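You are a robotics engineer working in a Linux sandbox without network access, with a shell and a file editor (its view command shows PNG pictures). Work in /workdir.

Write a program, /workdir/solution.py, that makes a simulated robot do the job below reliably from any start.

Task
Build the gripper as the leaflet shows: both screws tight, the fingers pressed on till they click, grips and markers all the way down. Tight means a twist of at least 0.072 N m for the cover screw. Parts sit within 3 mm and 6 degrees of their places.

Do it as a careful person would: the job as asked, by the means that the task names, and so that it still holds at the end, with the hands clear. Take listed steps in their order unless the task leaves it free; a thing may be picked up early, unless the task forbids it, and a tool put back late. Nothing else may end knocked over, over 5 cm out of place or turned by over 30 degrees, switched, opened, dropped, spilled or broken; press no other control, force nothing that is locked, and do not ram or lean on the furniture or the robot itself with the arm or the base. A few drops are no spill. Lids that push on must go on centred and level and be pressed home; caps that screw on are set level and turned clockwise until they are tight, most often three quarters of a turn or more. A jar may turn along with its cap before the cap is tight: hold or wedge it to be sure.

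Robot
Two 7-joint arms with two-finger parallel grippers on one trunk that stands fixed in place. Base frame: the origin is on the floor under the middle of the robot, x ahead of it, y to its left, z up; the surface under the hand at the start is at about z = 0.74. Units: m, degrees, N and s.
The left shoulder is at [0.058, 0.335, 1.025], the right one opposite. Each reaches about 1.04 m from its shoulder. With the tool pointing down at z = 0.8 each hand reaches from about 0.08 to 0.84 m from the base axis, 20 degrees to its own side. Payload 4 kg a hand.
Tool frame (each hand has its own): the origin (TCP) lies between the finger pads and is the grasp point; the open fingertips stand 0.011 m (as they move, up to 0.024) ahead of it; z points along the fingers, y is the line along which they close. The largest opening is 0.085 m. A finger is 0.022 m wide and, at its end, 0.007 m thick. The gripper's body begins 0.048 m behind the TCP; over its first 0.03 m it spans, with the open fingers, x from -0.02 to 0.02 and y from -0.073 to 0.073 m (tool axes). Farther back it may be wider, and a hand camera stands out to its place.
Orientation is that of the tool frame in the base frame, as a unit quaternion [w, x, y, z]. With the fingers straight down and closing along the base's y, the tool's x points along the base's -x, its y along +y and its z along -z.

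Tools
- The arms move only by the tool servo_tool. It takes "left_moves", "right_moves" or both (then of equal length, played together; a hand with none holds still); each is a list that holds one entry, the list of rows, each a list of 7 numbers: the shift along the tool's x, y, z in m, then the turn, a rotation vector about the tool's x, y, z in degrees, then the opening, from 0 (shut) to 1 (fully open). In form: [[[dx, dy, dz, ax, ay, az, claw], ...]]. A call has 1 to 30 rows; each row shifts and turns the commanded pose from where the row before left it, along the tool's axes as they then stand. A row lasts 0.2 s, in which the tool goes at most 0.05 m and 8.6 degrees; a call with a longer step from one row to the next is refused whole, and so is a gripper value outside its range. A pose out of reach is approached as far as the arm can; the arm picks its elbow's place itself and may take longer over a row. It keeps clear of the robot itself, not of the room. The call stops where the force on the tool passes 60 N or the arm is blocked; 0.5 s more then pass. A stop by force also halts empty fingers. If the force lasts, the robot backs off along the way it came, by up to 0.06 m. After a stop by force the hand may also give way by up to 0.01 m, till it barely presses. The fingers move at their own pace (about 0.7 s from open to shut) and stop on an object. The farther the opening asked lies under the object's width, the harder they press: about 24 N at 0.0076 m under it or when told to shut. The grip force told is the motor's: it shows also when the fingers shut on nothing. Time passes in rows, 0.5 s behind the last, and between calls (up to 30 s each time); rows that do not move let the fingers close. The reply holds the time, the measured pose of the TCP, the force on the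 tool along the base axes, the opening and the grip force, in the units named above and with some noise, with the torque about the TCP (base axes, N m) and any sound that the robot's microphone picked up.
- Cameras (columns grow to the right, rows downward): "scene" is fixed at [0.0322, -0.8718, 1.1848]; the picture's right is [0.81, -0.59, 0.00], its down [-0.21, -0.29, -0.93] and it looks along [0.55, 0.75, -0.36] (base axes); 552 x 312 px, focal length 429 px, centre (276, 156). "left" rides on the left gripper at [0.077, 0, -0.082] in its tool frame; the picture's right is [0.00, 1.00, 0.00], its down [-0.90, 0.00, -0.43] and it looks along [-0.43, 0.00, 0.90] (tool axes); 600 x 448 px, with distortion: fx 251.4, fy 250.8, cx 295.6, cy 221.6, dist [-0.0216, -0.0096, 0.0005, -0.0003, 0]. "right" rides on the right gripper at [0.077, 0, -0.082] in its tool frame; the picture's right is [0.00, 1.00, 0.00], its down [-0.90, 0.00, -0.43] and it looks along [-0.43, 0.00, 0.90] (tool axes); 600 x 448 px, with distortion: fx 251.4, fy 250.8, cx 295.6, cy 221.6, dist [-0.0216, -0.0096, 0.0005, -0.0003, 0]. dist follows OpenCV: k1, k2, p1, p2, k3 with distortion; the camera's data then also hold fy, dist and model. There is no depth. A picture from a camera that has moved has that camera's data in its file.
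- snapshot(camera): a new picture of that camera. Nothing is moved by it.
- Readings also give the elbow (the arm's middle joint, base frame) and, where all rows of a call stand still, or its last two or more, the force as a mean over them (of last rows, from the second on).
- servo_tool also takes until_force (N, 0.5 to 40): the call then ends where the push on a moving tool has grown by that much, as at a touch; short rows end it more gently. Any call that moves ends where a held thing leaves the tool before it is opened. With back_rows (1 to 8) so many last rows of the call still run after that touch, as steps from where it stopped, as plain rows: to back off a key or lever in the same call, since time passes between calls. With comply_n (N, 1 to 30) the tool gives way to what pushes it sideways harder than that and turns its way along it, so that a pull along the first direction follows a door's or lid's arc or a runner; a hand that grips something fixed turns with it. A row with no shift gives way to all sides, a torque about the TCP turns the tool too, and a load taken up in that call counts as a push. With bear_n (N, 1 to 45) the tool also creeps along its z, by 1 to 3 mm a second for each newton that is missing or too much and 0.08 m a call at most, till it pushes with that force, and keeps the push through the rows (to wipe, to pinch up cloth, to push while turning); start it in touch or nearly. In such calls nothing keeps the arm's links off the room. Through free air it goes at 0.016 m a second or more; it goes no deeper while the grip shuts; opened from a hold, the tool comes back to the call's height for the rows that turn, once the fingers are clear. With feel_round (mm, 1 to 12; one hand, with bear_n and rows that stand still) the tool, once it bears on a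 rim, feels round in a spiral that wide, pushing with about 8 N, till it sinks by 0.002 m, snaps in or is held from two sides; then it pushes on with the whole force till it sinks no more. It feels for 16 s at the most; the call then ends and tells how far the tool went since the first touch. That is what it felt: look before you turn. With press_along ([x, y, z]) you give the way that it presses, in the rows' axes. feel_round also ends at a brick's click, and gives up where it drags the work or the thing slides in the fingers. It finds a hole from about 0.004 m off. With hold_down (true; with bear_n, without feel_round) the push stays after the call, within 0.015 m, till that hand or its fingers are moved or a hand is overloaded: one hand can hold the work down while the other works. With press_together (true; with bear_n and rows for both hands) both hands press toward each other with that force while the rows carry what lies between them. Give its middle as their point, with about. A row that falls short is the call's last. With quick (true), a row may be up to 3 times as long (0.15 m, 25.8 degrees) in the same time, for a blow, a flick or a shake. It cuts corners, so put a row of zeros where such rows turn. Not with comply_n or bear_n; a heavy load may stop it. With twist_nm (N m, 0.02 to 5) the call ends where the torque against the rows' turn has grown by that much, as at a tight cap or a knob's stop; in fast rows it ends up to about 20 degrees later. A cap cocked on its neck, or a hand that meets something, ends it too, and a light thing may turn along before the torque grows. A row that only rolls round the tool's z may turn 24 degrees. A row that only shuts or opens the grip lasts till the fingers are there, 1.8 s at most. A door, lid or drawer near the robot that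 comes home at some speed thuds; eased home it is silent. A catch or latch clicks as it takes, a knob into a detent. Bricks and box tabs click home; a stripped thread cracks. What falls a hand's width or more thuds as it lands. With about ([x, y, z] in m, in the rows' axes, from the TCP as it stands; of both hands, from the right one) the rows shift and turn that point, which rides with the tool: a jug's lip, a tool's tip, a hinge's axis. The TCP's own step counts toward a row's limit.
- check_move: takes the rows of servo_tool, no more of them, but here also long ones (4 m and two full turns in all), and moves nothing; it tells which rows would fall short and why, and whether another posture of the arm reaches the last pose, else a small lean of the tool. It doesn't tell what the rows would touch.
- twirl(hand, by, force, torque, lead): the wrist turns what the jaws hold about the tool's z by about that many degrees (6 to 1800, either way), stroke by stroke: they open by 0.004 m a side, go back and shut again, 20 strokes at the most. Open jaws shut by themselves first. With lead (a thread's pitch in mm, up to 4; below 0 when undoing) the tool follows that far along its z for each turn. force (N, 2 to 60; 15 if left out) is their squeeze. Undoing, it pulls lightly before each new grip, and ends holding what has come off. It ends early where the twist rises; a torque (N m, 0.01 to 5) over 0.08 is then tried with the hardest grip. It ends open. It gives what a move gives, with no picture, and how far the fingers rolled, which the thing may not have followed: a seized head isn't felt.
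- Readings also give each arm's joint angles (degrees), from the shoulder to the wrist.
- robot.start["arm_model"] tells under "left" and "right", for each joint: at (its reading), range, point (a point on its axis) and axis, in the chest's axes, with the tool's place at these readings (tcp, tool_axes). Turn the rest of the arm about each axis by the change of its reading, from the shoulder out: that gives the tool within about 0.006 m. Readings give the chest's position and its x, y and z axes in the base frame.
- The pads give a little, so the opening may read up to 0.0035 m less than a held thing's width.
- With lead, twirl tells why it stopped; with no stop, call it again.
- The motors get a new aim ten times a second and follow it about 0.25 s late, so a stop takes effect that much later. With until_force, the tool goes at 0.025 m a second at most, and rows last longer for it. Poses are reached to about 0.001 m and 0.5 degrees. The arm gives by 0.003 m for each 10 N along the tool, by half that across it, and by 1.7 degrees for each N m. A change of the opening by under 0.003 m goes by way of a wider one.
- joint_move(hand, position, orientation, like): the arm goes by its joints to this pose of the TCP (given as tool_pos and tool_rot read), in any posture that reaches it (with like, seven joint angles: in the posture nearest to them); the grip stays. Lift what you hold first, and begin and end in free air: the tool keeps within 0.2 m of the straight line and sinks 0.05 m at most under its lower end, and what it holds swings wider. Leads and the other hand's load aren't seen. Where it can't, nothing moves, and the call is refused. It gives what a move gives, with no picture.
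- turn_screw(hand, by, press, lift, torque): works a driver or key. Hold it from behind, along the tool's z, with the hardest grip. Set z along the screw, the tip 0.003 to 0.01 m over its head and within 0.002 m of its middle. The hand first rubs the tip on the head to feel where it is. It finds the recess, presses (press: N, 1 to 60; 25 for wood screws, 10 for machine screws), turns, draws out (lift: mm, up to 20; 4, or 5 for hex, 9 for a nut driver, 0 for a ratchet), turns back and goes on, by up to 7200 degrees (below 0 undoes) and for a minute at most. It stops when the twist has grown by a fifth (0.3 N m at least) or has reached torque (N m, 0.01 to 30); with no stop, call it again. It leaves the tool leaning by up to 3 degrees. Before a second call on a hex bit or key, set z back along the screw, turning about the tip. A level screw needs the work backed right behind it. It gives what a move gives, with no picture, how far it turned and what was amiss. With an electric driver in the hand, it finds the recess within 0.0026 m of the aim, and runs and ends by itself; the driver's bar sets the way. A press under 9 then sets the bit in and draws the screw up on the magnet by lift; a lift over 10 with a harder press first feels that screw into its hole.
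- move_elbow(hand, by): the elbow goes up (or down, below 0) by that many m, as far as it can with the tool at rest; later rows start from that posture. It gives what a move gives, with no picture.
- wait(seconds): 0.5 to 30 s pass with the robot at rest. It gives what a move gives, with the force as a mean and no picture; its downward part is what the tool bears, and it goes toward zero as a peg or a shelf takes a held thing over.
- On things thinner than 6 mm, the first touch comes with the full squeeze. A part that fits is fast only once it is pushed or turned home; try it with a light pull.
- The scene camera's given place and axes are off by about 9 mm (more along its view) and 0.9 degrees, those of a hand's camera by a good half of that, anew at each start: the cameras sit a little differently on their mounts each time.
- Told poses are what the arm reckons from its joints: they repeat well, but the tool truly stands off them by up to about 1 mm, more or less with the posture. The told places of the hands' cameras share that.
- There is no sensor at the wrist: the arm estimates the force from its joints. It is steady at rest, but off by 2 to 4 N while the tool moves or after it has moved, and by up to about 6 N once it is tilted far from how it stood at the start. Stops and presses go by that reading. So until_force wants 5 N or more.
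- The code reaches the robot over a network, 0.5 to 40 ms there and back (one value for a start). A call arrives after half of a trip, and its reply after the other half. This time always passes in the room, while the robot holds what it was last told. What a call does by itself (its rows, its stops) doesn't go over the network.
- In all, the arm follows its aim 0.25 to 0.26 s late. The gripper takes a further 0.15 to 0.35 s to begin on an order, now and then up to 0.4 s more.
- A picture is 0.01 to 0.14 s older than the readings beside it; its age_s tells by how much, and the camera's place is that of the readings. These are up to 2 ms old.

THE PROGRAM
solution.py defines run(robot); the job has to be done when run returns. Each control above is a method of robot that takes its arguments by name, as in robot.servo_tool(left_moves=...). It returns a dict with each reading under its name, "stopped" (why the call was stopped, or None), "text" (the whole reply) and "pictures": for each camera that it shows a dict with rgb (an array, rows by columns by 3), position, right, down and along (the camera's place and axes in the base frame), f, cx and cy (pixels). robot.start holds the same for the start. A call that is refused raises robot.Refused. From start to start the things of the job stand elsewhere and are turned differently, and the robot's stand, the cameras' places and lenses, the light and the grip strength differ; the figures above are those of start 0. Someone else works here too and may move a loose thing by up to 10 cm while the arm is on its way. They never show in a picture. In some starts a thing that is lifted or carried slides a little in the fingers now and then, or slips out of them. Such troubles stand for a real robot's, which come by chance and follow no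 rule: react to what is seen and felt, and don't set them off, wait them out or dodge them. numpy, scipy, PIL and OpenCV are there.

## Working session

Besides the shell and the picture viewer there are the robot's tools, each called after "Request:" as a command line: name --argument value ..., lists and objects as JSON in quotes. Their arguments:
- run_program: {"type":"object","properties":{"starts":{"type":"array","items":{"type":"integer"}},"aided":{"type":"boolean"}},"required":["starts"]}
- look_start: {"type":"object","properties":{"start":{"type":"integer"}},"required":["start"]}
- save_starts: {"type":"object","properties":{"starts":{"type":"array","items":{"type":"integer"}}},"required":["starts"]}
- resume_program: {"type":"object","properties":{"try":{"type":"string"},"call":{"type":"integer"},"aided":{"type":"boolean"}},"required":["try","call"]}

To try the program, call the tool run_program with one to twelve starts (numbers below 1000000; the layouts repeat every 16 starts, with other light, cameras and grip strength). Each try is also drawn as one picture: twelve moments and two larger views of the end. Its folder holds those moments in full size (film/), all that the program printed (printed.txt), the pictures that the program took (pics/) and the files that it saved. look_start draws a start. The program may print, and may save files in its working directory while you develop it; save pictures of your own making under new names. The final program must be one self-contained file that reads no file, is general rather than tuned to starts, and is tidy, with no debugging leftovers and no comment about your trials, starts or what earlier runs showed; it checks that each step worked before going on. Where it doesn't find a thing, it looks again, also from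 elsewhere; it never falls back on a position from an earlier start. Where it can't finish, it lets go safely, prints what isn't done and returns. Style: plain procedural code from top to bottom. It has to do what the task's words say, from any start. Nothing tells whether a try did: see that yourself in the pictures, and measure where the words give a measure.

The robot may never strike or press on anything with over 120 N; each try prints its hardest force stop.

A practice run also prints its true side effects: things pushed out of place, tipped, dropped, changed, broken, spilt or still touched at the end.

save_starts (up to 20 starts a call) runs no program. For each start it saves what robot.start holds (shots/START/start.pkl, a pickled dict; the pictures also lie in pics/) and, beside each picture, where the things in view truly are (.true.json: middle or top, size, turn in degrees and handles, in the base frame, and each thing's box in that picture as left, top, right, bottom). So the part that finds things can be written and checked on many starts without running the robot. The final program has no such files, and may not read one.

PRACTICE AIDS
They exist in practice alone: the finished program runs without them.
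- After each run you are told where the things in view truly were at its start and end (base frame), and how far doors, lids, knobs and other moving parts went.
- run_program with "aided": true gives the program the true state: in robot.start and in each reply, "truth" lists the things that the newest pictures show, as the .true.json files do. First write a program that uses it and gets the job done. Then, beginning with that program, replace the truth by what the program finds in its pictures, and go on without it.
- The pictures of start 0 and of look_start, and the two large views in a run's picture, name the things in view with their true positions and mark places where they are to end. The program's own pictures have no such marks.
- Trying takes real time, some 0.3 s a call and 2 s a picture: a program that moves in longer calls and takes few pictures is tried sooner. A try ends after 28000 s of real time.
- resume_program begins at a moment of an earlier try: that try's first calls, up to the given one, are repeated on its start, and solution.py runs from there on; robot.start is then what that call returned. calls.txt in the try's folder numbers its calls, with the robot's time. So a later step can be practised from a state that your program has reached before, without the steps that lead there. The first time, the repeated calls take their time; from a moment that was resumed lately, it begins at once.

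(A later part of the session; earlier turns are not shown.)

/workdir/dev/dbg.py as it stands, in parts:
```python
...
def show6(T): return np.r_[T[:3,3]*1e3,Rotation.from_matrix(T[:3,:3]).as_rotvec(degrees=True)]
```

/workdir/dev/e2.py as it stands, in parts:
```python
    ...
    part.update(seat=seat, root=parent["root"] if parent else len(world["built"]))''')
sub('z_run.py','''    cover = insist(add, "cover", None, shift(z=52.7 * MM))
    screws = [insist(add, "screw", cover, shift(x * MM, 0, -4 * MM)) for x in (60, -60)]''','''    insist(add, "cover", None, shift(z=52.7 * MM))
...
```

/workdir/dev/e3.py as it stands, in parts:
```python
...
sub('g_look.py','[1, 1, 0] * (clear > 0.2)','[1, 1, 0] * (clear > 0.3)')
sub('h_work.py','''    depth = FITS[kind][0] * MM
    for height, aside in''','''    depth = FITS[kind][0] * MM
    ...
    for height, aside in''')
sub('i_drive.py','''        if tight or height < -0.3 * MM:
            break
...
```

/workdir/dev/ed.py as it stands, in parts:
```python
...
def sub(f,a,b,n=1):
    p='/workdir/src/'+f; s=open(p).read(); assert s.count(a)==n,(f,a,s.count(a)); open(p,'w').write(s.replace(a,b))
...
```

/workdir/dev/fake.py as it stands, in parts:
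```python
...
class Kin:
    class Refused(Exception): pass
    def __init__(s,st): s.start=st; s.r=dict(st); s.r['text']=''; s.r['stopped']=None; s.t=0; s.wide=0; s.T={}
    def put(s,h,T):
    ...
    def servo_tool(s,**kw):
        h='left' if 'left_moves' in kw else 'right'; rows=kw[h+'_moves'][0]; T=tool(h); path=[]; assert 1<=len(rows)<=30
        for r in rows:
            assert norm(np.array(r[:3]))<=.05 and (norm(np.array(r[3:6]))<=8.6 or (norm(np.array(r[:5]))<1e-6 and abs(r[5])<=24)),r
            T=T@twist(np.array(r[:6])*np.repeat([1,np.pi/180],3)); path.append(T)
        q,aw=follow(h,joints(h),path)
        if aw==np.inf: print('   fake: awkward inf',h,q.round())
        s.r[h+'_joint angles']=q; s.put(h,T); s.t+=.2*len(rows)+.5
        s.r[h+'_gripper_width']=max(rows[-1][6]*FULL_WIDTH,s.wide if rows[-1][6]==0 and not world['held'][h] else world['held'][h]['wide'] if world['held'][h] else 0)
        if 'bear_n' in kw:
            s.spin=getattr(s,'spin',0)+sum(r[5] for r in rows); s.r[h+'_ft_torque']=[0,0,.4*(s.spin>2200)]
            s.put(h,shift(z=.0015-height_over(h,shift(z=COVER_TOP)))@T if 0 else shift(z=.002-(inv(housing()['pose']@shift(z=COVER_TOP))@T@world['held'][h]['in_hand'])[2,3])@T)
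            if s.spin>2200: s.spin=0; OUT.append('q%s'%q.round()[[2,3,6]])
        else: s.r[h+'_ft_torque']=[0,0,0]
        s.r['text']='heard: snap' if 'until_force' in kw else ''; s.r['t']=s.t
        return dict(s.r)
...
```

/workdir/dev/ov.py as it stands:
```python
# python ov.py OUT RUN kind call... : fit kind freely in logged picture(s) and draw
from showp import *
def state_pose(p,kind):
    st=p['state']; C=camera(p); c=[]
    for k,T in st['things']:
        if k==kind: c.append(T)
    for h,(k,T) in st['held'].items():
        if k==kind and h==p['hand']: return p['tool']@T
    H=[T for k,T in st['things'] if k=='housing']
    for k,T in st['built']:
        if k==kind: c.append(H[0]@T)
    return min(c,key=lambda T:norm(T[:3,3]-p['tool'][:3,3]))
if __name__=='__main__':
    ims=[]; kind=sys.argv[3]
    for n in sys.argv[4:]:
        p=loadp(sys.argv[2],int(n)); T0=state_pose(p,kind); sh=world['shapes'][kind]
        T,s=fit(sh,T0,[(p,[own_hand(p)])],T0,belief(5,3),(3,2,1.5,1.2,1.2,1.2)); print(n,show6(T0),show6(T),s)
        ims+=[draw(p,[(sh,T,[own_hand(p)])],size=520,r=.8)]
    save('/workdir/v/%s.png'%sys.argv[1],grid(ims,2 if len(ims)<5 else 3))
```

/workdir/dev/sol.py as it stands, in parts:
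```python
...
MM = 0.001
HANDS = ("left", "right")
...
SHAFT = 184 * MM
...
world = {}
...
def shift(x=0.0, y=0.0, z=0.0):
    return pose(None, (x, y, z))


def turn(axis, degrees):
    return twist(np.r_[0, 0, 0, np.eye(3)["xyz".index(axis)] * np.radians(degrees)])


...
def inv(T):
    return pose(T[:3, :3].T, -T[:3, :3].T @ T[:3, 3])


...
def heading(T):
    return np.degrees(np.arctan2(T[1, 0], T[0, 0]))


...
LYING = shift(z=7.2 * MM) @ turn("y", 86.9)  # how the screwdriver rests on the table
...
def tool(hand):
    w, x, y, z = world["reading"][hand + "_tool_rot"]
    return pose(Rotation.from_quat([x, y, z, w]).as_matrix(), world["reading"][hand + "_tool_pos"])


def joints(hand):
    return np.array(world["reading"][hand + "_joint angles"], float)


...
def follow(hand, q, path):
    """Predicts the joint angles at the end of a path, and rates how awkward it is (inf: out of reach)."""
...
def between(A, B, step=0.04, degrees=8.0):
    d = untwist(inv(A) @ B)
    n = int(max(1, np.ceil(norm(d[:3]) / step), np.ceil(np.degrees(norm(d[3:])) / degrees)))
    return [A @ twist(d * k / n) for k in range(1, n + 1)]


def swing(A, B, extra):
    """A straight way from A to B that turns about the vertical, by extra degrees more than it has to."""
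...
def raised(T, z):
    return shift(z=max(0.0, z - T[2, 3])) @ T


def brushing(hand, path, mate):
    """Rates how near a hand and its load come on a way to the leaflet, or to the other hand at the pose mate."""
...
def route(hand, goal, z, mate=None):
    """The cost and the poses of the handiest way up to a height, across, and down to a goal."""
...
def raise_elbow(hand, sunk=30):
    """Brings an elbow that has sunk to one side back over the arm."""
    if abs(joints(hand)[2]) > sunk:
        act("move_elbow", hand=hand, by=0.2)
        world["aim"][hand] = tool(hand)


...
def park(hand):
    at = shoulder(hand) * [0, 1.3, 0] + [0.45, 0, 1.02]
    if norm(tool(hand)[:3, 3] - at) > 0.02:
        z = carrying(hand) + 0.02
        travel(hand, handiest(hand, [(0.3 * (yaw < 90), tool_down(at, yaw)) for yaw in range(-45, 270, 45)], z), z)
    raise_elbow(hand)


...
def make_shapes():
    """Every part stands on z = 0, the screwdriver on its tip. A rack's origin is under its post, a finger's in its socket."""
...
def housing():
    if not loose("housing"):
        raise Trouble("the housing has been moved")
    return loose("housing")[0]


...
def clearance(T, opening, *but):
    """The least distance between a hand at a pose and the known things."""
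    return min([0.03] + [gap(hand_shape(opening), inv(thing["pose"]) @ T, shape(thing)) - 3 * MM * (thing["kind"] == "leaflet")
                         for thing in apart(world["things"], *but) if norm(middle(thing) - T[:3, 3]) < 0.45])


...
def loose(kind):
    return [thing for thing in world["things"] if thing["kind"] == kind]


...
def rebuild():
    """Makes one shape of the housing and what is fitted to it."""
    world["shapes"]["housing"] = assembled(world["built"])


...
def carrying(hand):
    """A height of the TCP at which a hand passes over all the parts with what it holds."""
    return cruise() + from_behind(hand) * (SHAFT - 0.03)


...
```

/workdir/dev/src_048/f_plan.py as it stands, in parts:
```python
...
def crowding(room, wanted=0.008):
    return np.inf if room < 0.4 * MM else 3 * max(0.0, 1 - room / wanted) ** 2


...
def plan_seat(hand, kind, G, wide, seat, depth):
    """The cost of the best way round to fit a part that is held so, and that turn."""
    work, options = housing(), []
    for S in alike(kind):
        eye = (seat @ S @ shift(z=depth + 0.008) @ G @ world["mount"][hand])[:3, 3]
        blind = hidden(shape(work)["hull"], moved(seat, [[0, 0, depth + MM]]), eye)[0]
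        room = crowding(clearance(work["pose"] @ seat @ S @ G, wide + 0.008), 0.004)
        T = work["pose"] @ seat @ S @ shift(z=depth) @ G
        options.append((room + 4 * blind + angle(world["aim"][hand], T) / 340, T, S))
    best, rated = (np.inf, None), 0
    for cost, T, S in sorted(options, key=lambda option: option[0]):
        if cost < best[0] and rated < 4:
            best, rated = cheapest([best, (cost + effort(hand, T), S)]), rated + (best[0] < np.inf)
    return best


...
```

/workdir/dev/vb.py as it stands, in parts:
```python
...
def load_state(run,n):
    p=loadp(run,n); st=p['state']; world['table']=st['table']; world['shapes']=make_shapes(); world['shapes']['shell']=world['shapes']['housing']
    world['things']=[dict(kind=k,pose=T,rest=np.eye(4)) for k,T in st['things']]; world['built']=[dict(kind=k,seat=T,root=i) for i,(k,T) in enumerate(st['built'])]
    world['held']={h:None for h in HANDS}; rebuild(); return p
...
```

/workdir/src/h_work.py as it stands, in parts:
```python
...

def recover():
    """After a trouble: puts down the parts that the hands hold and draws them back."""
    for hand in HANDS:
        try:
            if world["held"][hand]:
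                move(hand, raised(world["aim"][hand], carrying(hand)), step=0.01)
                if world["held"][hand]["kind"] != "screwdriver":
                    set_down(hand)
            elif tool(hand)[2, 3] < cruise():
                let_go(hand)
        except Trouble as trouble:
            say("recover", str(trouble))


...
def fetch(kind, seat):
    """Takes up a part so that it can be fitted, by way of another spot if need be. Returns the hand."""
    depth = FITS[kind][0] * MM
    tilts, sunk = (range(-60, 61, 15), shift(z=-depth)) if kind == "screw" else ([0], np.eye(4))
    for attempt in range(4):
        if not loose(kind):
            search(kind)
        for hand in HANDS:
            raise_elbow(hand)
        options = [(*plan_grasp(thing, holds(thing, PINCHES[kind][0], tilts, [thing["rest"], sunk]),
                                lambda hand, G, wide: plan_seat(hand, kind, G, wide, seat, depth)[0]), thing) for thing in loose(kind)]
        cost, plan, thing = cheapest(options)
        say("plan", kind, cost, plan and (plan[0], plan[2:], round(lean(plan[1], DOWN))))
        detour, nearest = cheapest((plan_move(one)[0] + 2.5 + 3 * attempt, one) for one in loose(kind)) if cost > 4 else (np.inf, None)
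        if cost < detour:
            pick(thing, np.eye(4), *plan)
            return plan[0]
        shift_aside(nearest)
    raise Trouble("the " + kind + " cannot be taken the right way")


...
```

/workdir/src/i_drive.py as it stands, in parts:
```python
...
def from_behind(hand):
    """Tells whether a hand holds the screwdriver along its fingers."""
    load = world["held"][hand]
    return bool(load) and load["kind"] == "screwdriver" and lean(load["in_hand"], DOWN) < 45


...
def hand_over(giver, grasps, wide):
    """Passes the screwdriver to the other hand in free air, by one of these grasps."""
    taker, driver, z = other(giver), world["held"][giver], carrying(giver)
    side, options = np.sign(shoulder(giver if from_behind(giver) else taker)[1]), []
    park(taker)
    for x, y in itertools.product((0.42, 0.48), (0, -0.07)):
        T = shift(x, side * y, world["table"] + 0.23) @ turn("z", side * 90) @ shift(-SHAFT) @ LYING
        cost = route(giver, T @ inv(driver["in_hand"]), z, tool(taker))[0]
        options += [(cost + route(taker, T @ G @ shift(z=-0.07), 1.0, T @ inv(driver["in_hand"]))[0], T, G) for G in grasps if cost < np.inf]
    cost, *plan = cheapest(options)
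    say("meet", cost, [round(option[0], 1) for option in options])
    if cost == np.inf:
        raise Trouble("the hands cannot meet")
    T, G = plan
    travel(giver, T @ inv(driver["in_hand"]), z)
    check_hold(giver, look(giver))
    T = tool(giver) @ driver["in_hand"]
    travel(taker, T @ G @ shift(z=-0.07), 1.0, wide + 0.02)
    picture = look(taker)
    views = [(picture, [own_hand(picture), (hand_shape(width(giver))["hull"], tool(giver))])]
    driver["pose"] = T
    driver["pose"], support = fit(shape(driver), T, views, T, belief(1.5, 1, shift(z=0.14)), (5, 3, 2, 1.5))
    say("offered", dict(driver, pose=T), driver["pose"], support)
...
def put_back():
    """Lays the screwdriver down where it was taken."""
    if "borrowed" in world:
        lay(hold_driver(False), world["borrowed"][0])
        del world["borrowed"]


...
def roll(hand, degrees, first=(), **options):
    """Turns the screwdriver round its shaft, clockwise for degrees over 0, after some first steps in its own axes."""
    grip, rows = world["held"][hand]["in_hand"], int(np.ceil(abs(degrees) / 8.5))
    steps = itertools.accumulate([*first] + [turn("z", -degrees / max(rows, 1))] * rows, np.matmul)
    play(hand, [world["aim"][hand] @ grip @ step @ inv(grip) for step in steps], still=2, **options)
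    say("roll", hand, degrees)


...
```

View /workdir/v/b.png

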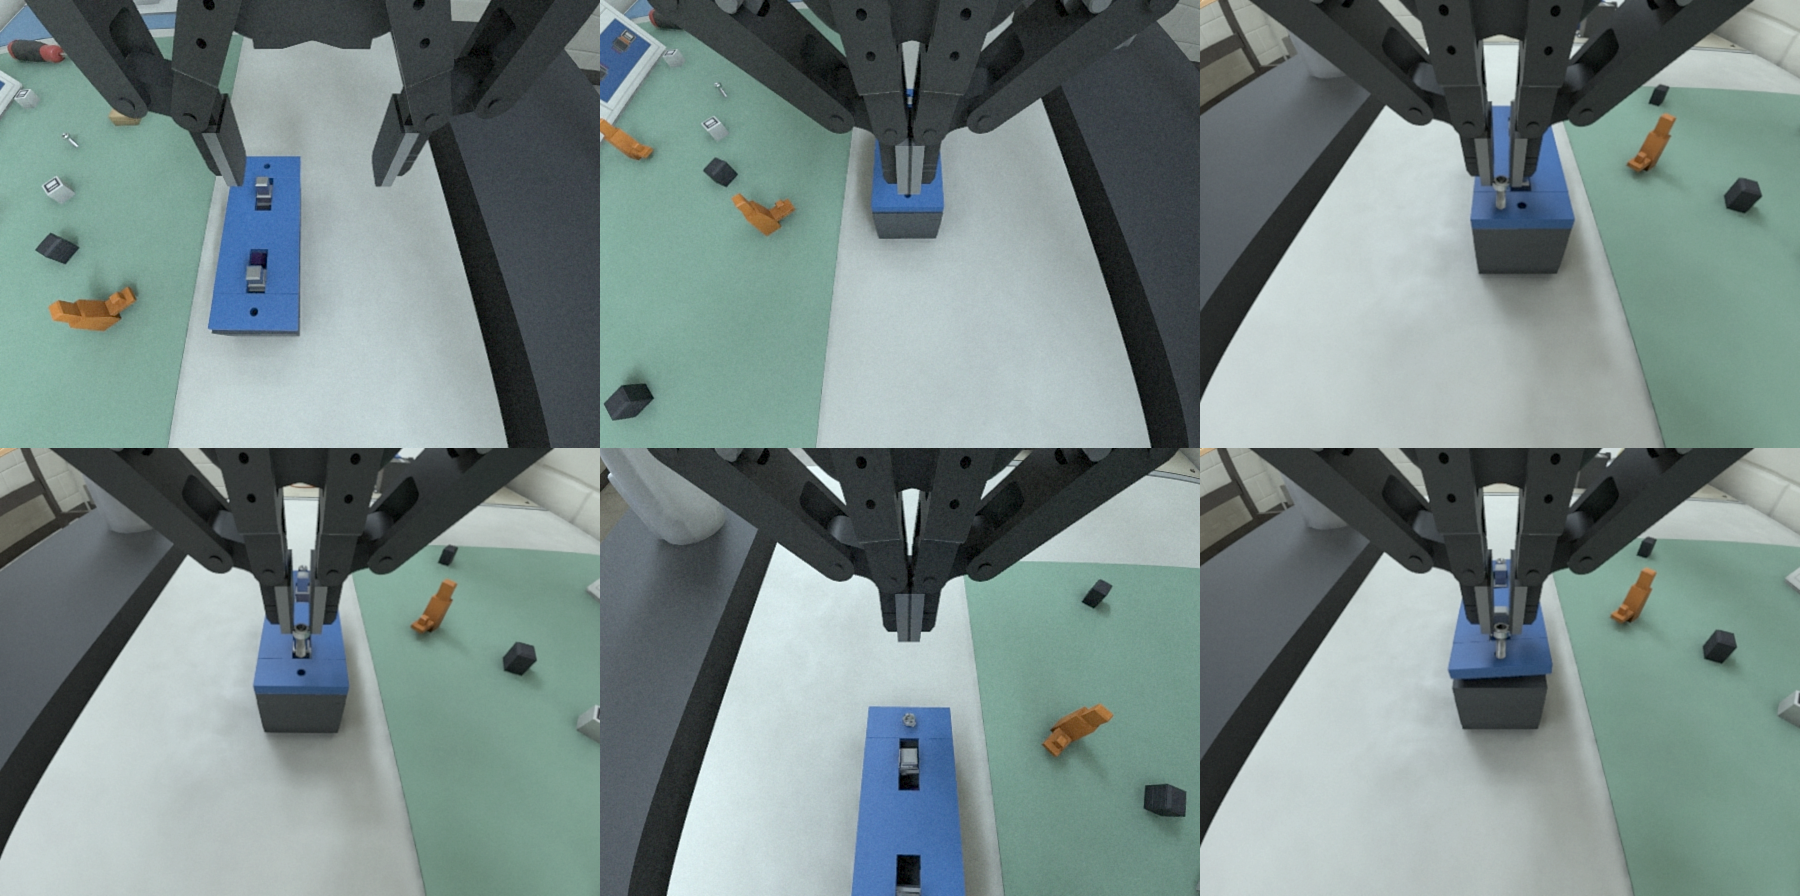

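View /workdir/runs/049_start26/film.png

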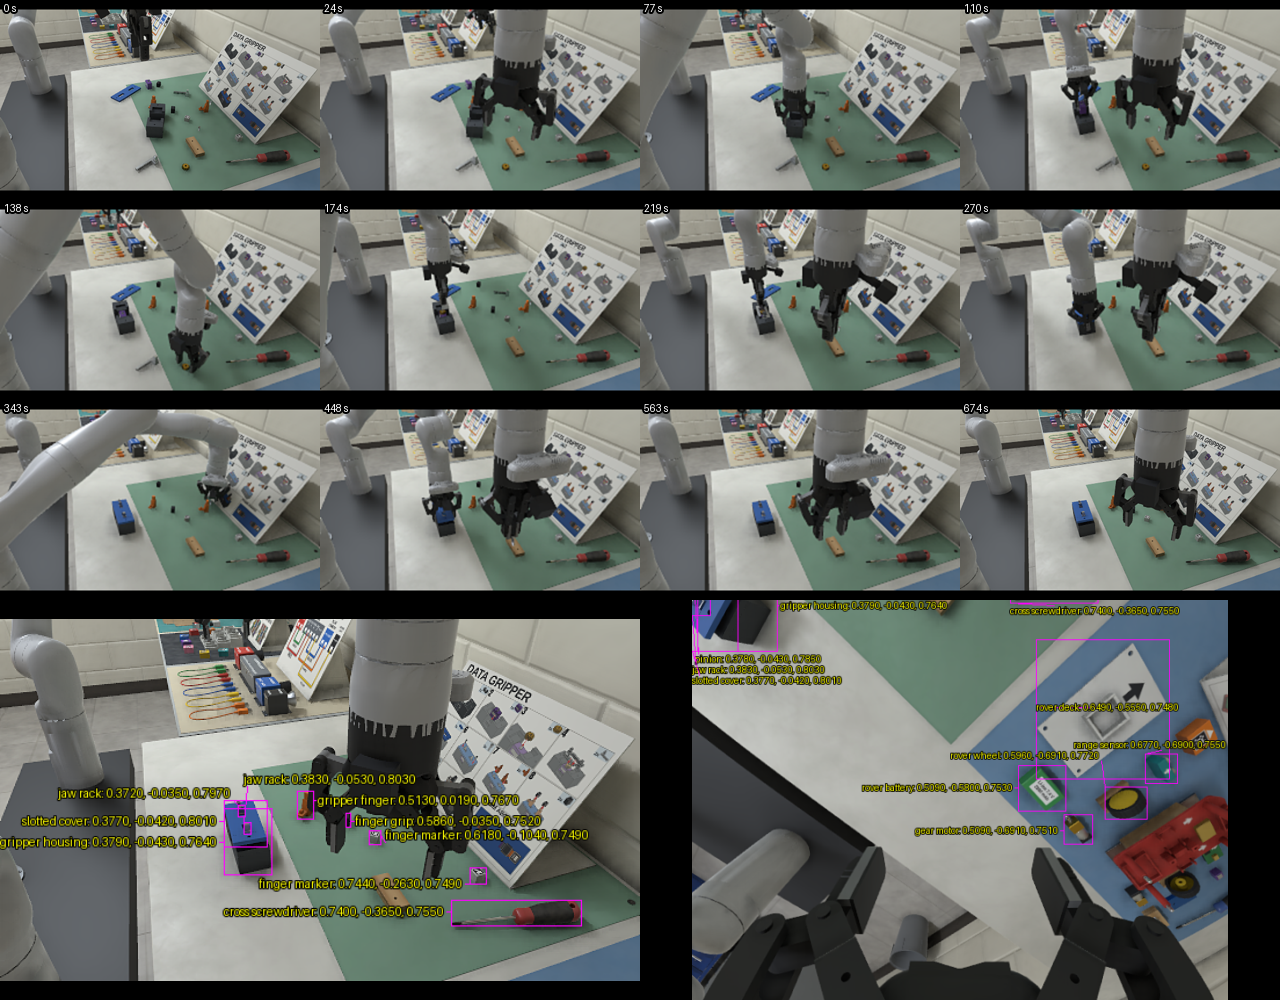

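```bash
cd /workdir/dev; cat > t_a.py <<'E'
from vb import *
import sol
sol.say=lambda *a: print('   ',*a)
def ck(run,n):
    world.update(pickle.load(open(glob.glob(f'/workdir/runs/{run}*/ck_%04d.pkl'%n)[0],'rb'))); world['shapes']=make_shapes(); world['shapes']['shell']=world['shapes']['housing']; rebuild()
if __name__=='__main__':
    p=load_state('049_start26',246); ih=p['state']['held']['right'][1]; print(show6(ih))
    H=housing()['pose']; yaw=heading(inv(H)@p['tool']@ih)
    for h in (0,3,4.8,8):
        T=H@shift(-.06,0,.0487+h*MM)@turn('z',yaw)@inv(ih); print(h,[round(clearance(T,w)*1e3,1) for w in (.0089,.0169)])
    ck('049_start25',508); print(joints('left'),joints('right'),show6(world['aim']['left']),world['arm']['left']['range'].T)
    driver=world['held']['left']; print(show6(driver['in_hand'])); z=carrying('left'); print(z)
    for x,y in itertools.product((0.42,0.48),(0,-0.07)):
        T=shift(x,y,world['table']+0.23)@turn('z',90)@shift(-SHAFT)@LYING; goal=T@inv(driver['in_hand'])
        start=world['aim']['left']; A,B=raised(start,z),raised(goal,z)
        for extra in (0,360,-360):
            sw=swing(A,B,extra); path=between(start,A)+sw+between(B,goal); q,aw=follow('left',joints('left'),path)
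            print(x,y,extra,len(sw),q.round(),aw,brushing('left',path,tool('right')))
E
python t_a.py
```

```text
[  14.29    0.38   37.07   83.19 -144.1   -11.17]
0 [np.float64(-0.4), np.float64(1.3)]
3 [np.float64(-0.4), np.float64(2.9)]
4.8 [np.float64(-0.4), np.float64(2.2)]
8 [np.float64(0.3), np.float64(2.4)]
[ 17.3  38.2 -58.2  76.7  31.4  83.2 138.2] [ 10.7  15.5  33.8  95.5  -8.9  71.6 -65.4] [ 383.2   -34.8  1009.8   -49.37 -171.9    -0.89] [[-175. -126. -175.    2. -175. -117. -175.]
 [ 175.  126.  175.  145.  175.  117.  175.]]
[  -0.83   -2.8   185.34 -126.47  126.4    -0.25]
1.037110909650417
0.42 0 0 29 [-42.  80. -93. 125. 174.  -6. 175.] inf 0.0
0.42 0 360 36 [ 53.  39.  47.  35. -38. 117.  97.] inf 0.0
0.42 0 -360 71 [  18.   73. -125.   86.   87.  117.  173.] inf 0.0
0.42 -0.07 0 29 [-30.  79. -92. 122. 173.   3. 175.] inf 0.0
0.42 -0.07 360 36 [ 59.  38.  64.  30. -50. 115. 103.] inf 0.0
0.42 -0.07 -360 71 [  20.   74. -127.   84.   90.  117.  173.] inf inf
0.48 0 0 29 [-40.  79. -91. 113. 173. -16. 175.] inf 0.0
0.48 0 360 36 [ 55.  37.  57.  30. -42. 115. 105.] inf 0.0
0.48 0 -360 71 [  19.   76. -128.   85.   90.  117.  174.] inf 0.0
0.48 -0.07 0 29 [-30.  78. -90. 111. 173.  -8. 175.] inf 0.0
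0.48 -0.07 360 36 [ 57.  40.  88.  28. -73. 117. 105.] inf 0.0
0.48 -0.07 -360 71 [  21.   78. -131.   83.   94.  117.  174.] inf inf
```

```bash
cd /workdir/dev; cat > e4.py <<'E'
from ed import *
sub('f_plan.py','''        room = crowding(clearance(work["pose"] @ seat @ S @ G, wide + 0.008), 0.004)
''','''        room = crowding(min(clearance(work["pose"] @ seat @ S @ G, wide + more) for more in (0, 0.008)), 0.004 + 0.004 * (kind == "screw"))
''')
sub('i_drive.py','''    park(taker)
    for x, y in itertools.product((0.42, 0.48), (0, -0.07)):
        T = shift(x, side * y, world["table"] + 0.23) @ turn("z", side * 90) @ shift(-SHAFT) @ LYING
        cost = route(giver, T @ inv(driver["in_hand"]), z, tool(taker))[0]
        options += [(cost + route(taker, T @ G @ shift(z=-0.07), 1.0, T @ inv(driver["in_hand"]))[0], T, G) for G in grasps if cost < np.inf]
''','''    park(taker)
    raise_elbow(giver)
    if from_behind(giver):
        roll(giver, -joints(giver)[6])
    for x, y, spin in itertools.product((0.42, 0.48), (0, -0.07), (0, 180) if from_behind(giver) else [0]):
        T = shift(x, side * y, world["table"] + 0.23) @ turn("z", side * 90) @ shift(-SHAFT) @ LYING
        grip = driver["in_hand"] @ turn("z", spin)
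        cost = route(giver, T @ inv(grip), z, tool(taker))[0]
        options += [(cost + route(taker, T @ G @ shift(z=-0.07), 1.0, T @ inv(grip))[0], T, G, grip) for G in grasps if cost < np.inf]
''')
sub('i_drive.py','''    T, G = plan
''','''    T, G, driver["in_hand"] = plan
''')
sub('h_work.py','''    """After a trouble: puts down the parts that the hands hold and draws them back."""''','''    """After a trouble: draws the hands back, and puts down what they hold unless it is of a kind to keep."""''')
sub('h_work.py','def recover():','def recover(keep=("screwdriver", "screw")):')
sub('h_work.py','''["kind"] != "screwdriver":
                    set_down''','''["kind"] not in keep:
                    set_down''')
sub('z_run.py','''        recover()
''','''        recover(["screwdriver"])
''')
sub('h_work.py','''    for attempt in range(4):
        if not loose(kind):''','''    for hand in HANDS:
        if world["held"][hand] and world["held"][hand]["kind"] == kind:
            return hand
    for attempt in range(4):
        if not loose(kind):''')
E
python e4.py; cd ..; python build.py h_base; cd dev
sed -i 's/s.spin>2200/s.spin>s.need/g; s/s.wide=0; s.T={}/s.wide=0; s.T={}; s.need=np.random.uniform(1900,2300)/' fake.py
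cat > t_b.py <<'E'
from fake import *
import fake
from t_a import ck
fake.OUT=OUT=[]; sol.say=fake.say
ck('049_start25',508); k=Kin(world['reading']); world['robot']=k; put_back(); print(OUT)
E
python t_b.py; (timeout 550 python fake.py 0 1 2 3 4 5 6 7 > f1.txt 2>&1 &); timeout 550 python fake.py 8 9 10 11 12 13 14 15; sleep 8; cat f1.txt
```

```text
2069 lines
['meet 0.6 [0.7 0.6 0.7 2.5 0.6 1.7]', 'SET screwdriver [ 0.59 -0.33]']
8 17s sim 876 SET housing [ 0.37 -0.09]|p:scre 3.7 l|meet 1.1 [1.1 3.6 1.1 3.7 1.1 5.4 1.1 4.1]|q[-18.  62.  18.]|q[-23.  84.  24.]|meet 0.7 [0.8 0.7 0.8 0.7]|SET screwdriver [ 0.56 -0.37]|p:grip inf -|tilt15|SET grip [0.38 0.06]|p:mark 3.2 r|p:mark 3.7 r
9 21s sim 786 SET housing [0.38 0.04]|p:scre 4.0 r15|tilt15|meet 3.1 [3.1 inf 3.1 inf 3.1 6.7 3.1 inf]|q[  -1.  100. -120.]|q[-24.  85. -51.]|meet 1.3 [1.5 2.4 4.5 1.3 1.8 4.7]|SET screwdriver [ 0.58 -0.33]|p:mark 3.1 r
10 27s sim 860 SET housing [ 0.39 -0.03]|p:scre 4.7 r15|tilt15|SET screw [0.36 0.11]|tilt12|meet 2.1 [2.1 4.6 2.1 4.6 2.1 6.7 2.1 inf]|q[-36.  90.  24.]|q[-37.  71.  13.]|meet 0.7 [0.7 0.7 0.7 0.7]|SET screwdriver [ 0.63 -0.34]|p:fing 6.4 r|tilt15|SET finger [0.37 0.12]|p:mark 8.3 r|SET marker [0.36 0.11]|p:mark 3.5 r
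11 18s sim 856 SET housing [0.39 0.01]|p:cove inf -|tilt15|SET cover [0.34 0.21]|tilt13|meet 0.9 [1.  inf 0.9 4.8 1.1 inf 0.9 inf]|q[ -7.  96. -32.]|q[-11.  79. -46.]|meet 0.7 [0.7 0.7 4.4 0.7 0.7]|SET screwdriver [ 0.62 -0.49]|p:mark 3.2 l|p:mark 3.2 r
12 16s sim 890 SET housing [ 0.39 -0.01]|meet 0.9 [0.9 4.8 0.9 4.8 1.2 inf 0.9 inf]|q[-3. 93. -8.]|q[-15.  75.   6.]|meet 0.7 [0.7 0.7 4.5 0.7 0.7]|SET screwdriver [ 0.52 -0.46]|p:fing inf -|tilt15|SET finger [0.51 0.01]|p:grip inf -|tilt29|SET grip [ 0.5  -0.01]|p:mark 3.9 r|p:mark 3.8 r
13 19s sim 841 SET housing [ 0.37 -0.03]|p:scre 4.0 r15|tilt14|meet 2.7 [2.8 6.4 2.7 6.7 3.3 inf 3.  inf]|q[-8. 93. 19.]|q[-27.  74.  61.]|meet 0.7 [0.8 0.7 4.6 0.8 0.7]|SET screwdriver [ 0.54 -0.29]|p:grip inf -|tilt30|SET grip [0.36 0.11]|p:mark 4.0 r|SET marker [ 0.46 -0.  ]|p:mark 3.7 r
14 21s sim 872 SET housing [ 0.39 -0.01]|tilt13|meet 2.9 [2.9 inf 2.9 6.8 2.9 inf 2.9 inf]|q[ -2.  92. -83.]|q[   2.   75. -121.]|meet 0.8 [0.9 4.6 1.5 0.8 1.3 4.5]|SET screwdriver [ 0.62 -0.34]|p:grip 8.5 l|tilt15|SET grip [0.49 0.  ]|p:mark 3.9 r|p:mark 4.7 r|SET marker [0.49 0.  ]|p:mark 3.7 r
15 19s sim 921 SET housing [0.35 0.13]|p:serv inf -|tilt15|SET servo [ 0.36 -0.09]|p:rack inf -|tilt15|SET rack [ 0.35 -0.07]|tilt24|meet 2.1 [2.6 6.3 2.1 6.  7.3 inf 6.1 inf]|q[-18. 101.  36.]|q[-24. 111.  54.]|meet 0.6 [0.6 3.2 0.6 3.6 0.6 4.9 0.6 4.4]|SET screwdriver [ 0.68 -0.4 ]|p:fing 8.6 r|tilt15|SET finger [ 0.34 -0.07]|p:mark 3.6 l|p:mark 3.3 r
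0 28s sim 904 SET housing [ 0.33 -0.03]|p:rack inf -|tilt44|SET rack [0.34 0.16]|meet 0.9 [0.9 5.4 0.9 4.9 1.1 inf 0.9 inf]|q[ -8.  98. -67.]|q[-10.  80. -78.]|meet 0.8 [0.8 1.3 0.8 1.1]|SET screwdriver [ 0.53 -0.45]|p:mark 4.1 r|SET marker [0.42 0.  ]|p:mark 7.0 l|SET marker [0.42 0.  ]|p:mark 7.0 l
1 28s sim 912 SET housing [ 0.39 -0.02]|p:pini inf -|tilt13|SET pinion [0.36 0.13]|meet 1.8 [1.9 inf 1.9 5.8 1.9 inf 1.8 inf]|q[-25.  73.  69.]|q[-23.  91.  51.]|meet 0.7 [0.7 0.7 0.7 0.7]|SET screwdriver [ 0.63 -0.49]|p:fing 4.1 r|tilt15|SET finger [0.37 0.14]|p:grip 11.6 r|tilt15|SET grip [0.36 0.12]|p:grip inf -|tilt60|SET grip [0.36 0.12]|p:mark 3.7 r|p:mark 4.2 r|SET marker [0.36 0.12]|p:mark 3.4 l
2 17s sim 842 SET housing [ 0.36 -0.13]|meet 2.7 [2.8 6.4 2.7 6.6 3.4 inf 3.  inf]|q[ 19.  79. -87.]|q[  17.   53. -125.]|meet 0.7 [0.7 4.6 0.7 4.5 0.7 0.7]|SET screwdriver [ 0.52 -0.37]|p:mark 3.3 l
3 15s sim 844 SET housing [ 0.33 -0.07]|meet 2.6 [2.6 7.  2.6 6.4 2.8 inf 2.6 inf]|q[  1.  92. -93.]|q[   5.   71. -130.]|meet 0.8 [0.8 1.4 4.5 0.8 1.3]|SET screwdriver [ 0.56 -0.36]|p:mark 3.4 l
4 19s sim 847 SET housing [0.38 0.05]|meet 2.2 [2.2 5.9 2.3 6.2 2.5 inf 2.2 6.1]|q[-35.  86. 119.]|q[-25. 101.  49.]|meet 0.8 [0.8 5.1 0.8 4.7 0.8 0.8]|SET screwdriver [ 0.59 -0.26]|p:mark 3.6 l|p:mark inf -|tilt14|SET marker [ 0.37 -0.09]|p:mark 4.2 r
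5 22s sim 882 SET housing [0.39 0.02]|p:pini inf -|tilt15|SET pinion [ 0.34 -0.13]|p:rack inf -|tilt16|SET rack [ 0.35 -0.16]|meet 3.1 [3.1 7.4 3.1 7.1 3.4 inf 3.1 inf]|q[ -0.  97. -46.]|q[-25.  80.  22.]|meet 0.8 [0.8 0.8 0.8 0.8]|SET screwdriver [ 0.61 -0.41]|p:fing inf -|tilt14|SET finger [ 0.36 -0.12]|p:mark 3.8 r|p:mark 4.0 r
6 19s sim 851 SET housing [0.51 0.  ]|meet 0.9 [0.9 5.1 0.9 4.9 1.2 inf 0.9 inf]|q[-9. 74. 48.]|q[-14.  55.  37.]|meet 0.7 [0.7 4.6 0.7 0.7 0.7]|SET screwdriver [ 0.56 -0.46]|p:fing 6.5 r|tilt14|SET finger [0.38 0.08]|p:mark 3.1 r|p:mark 4.0 r
7 15s sim 816 SET housing [ 0.34 -0.05]|meet 1.6 [1.9 5.4 1.6 5.3 2.4 inf 2.1 inf]|q[-6. 95. 30.]|q[-11.  75.  19.]|meet 0.7 [0.8 0.7 4.4 0.8 0.7]|SET screwdriver [ 0.49 -0.5 ]|p:fing 3.6 l|p:fing inf -|tilt15|SET finger [0.38 0.1 ]|p:mark 3.2 l
```

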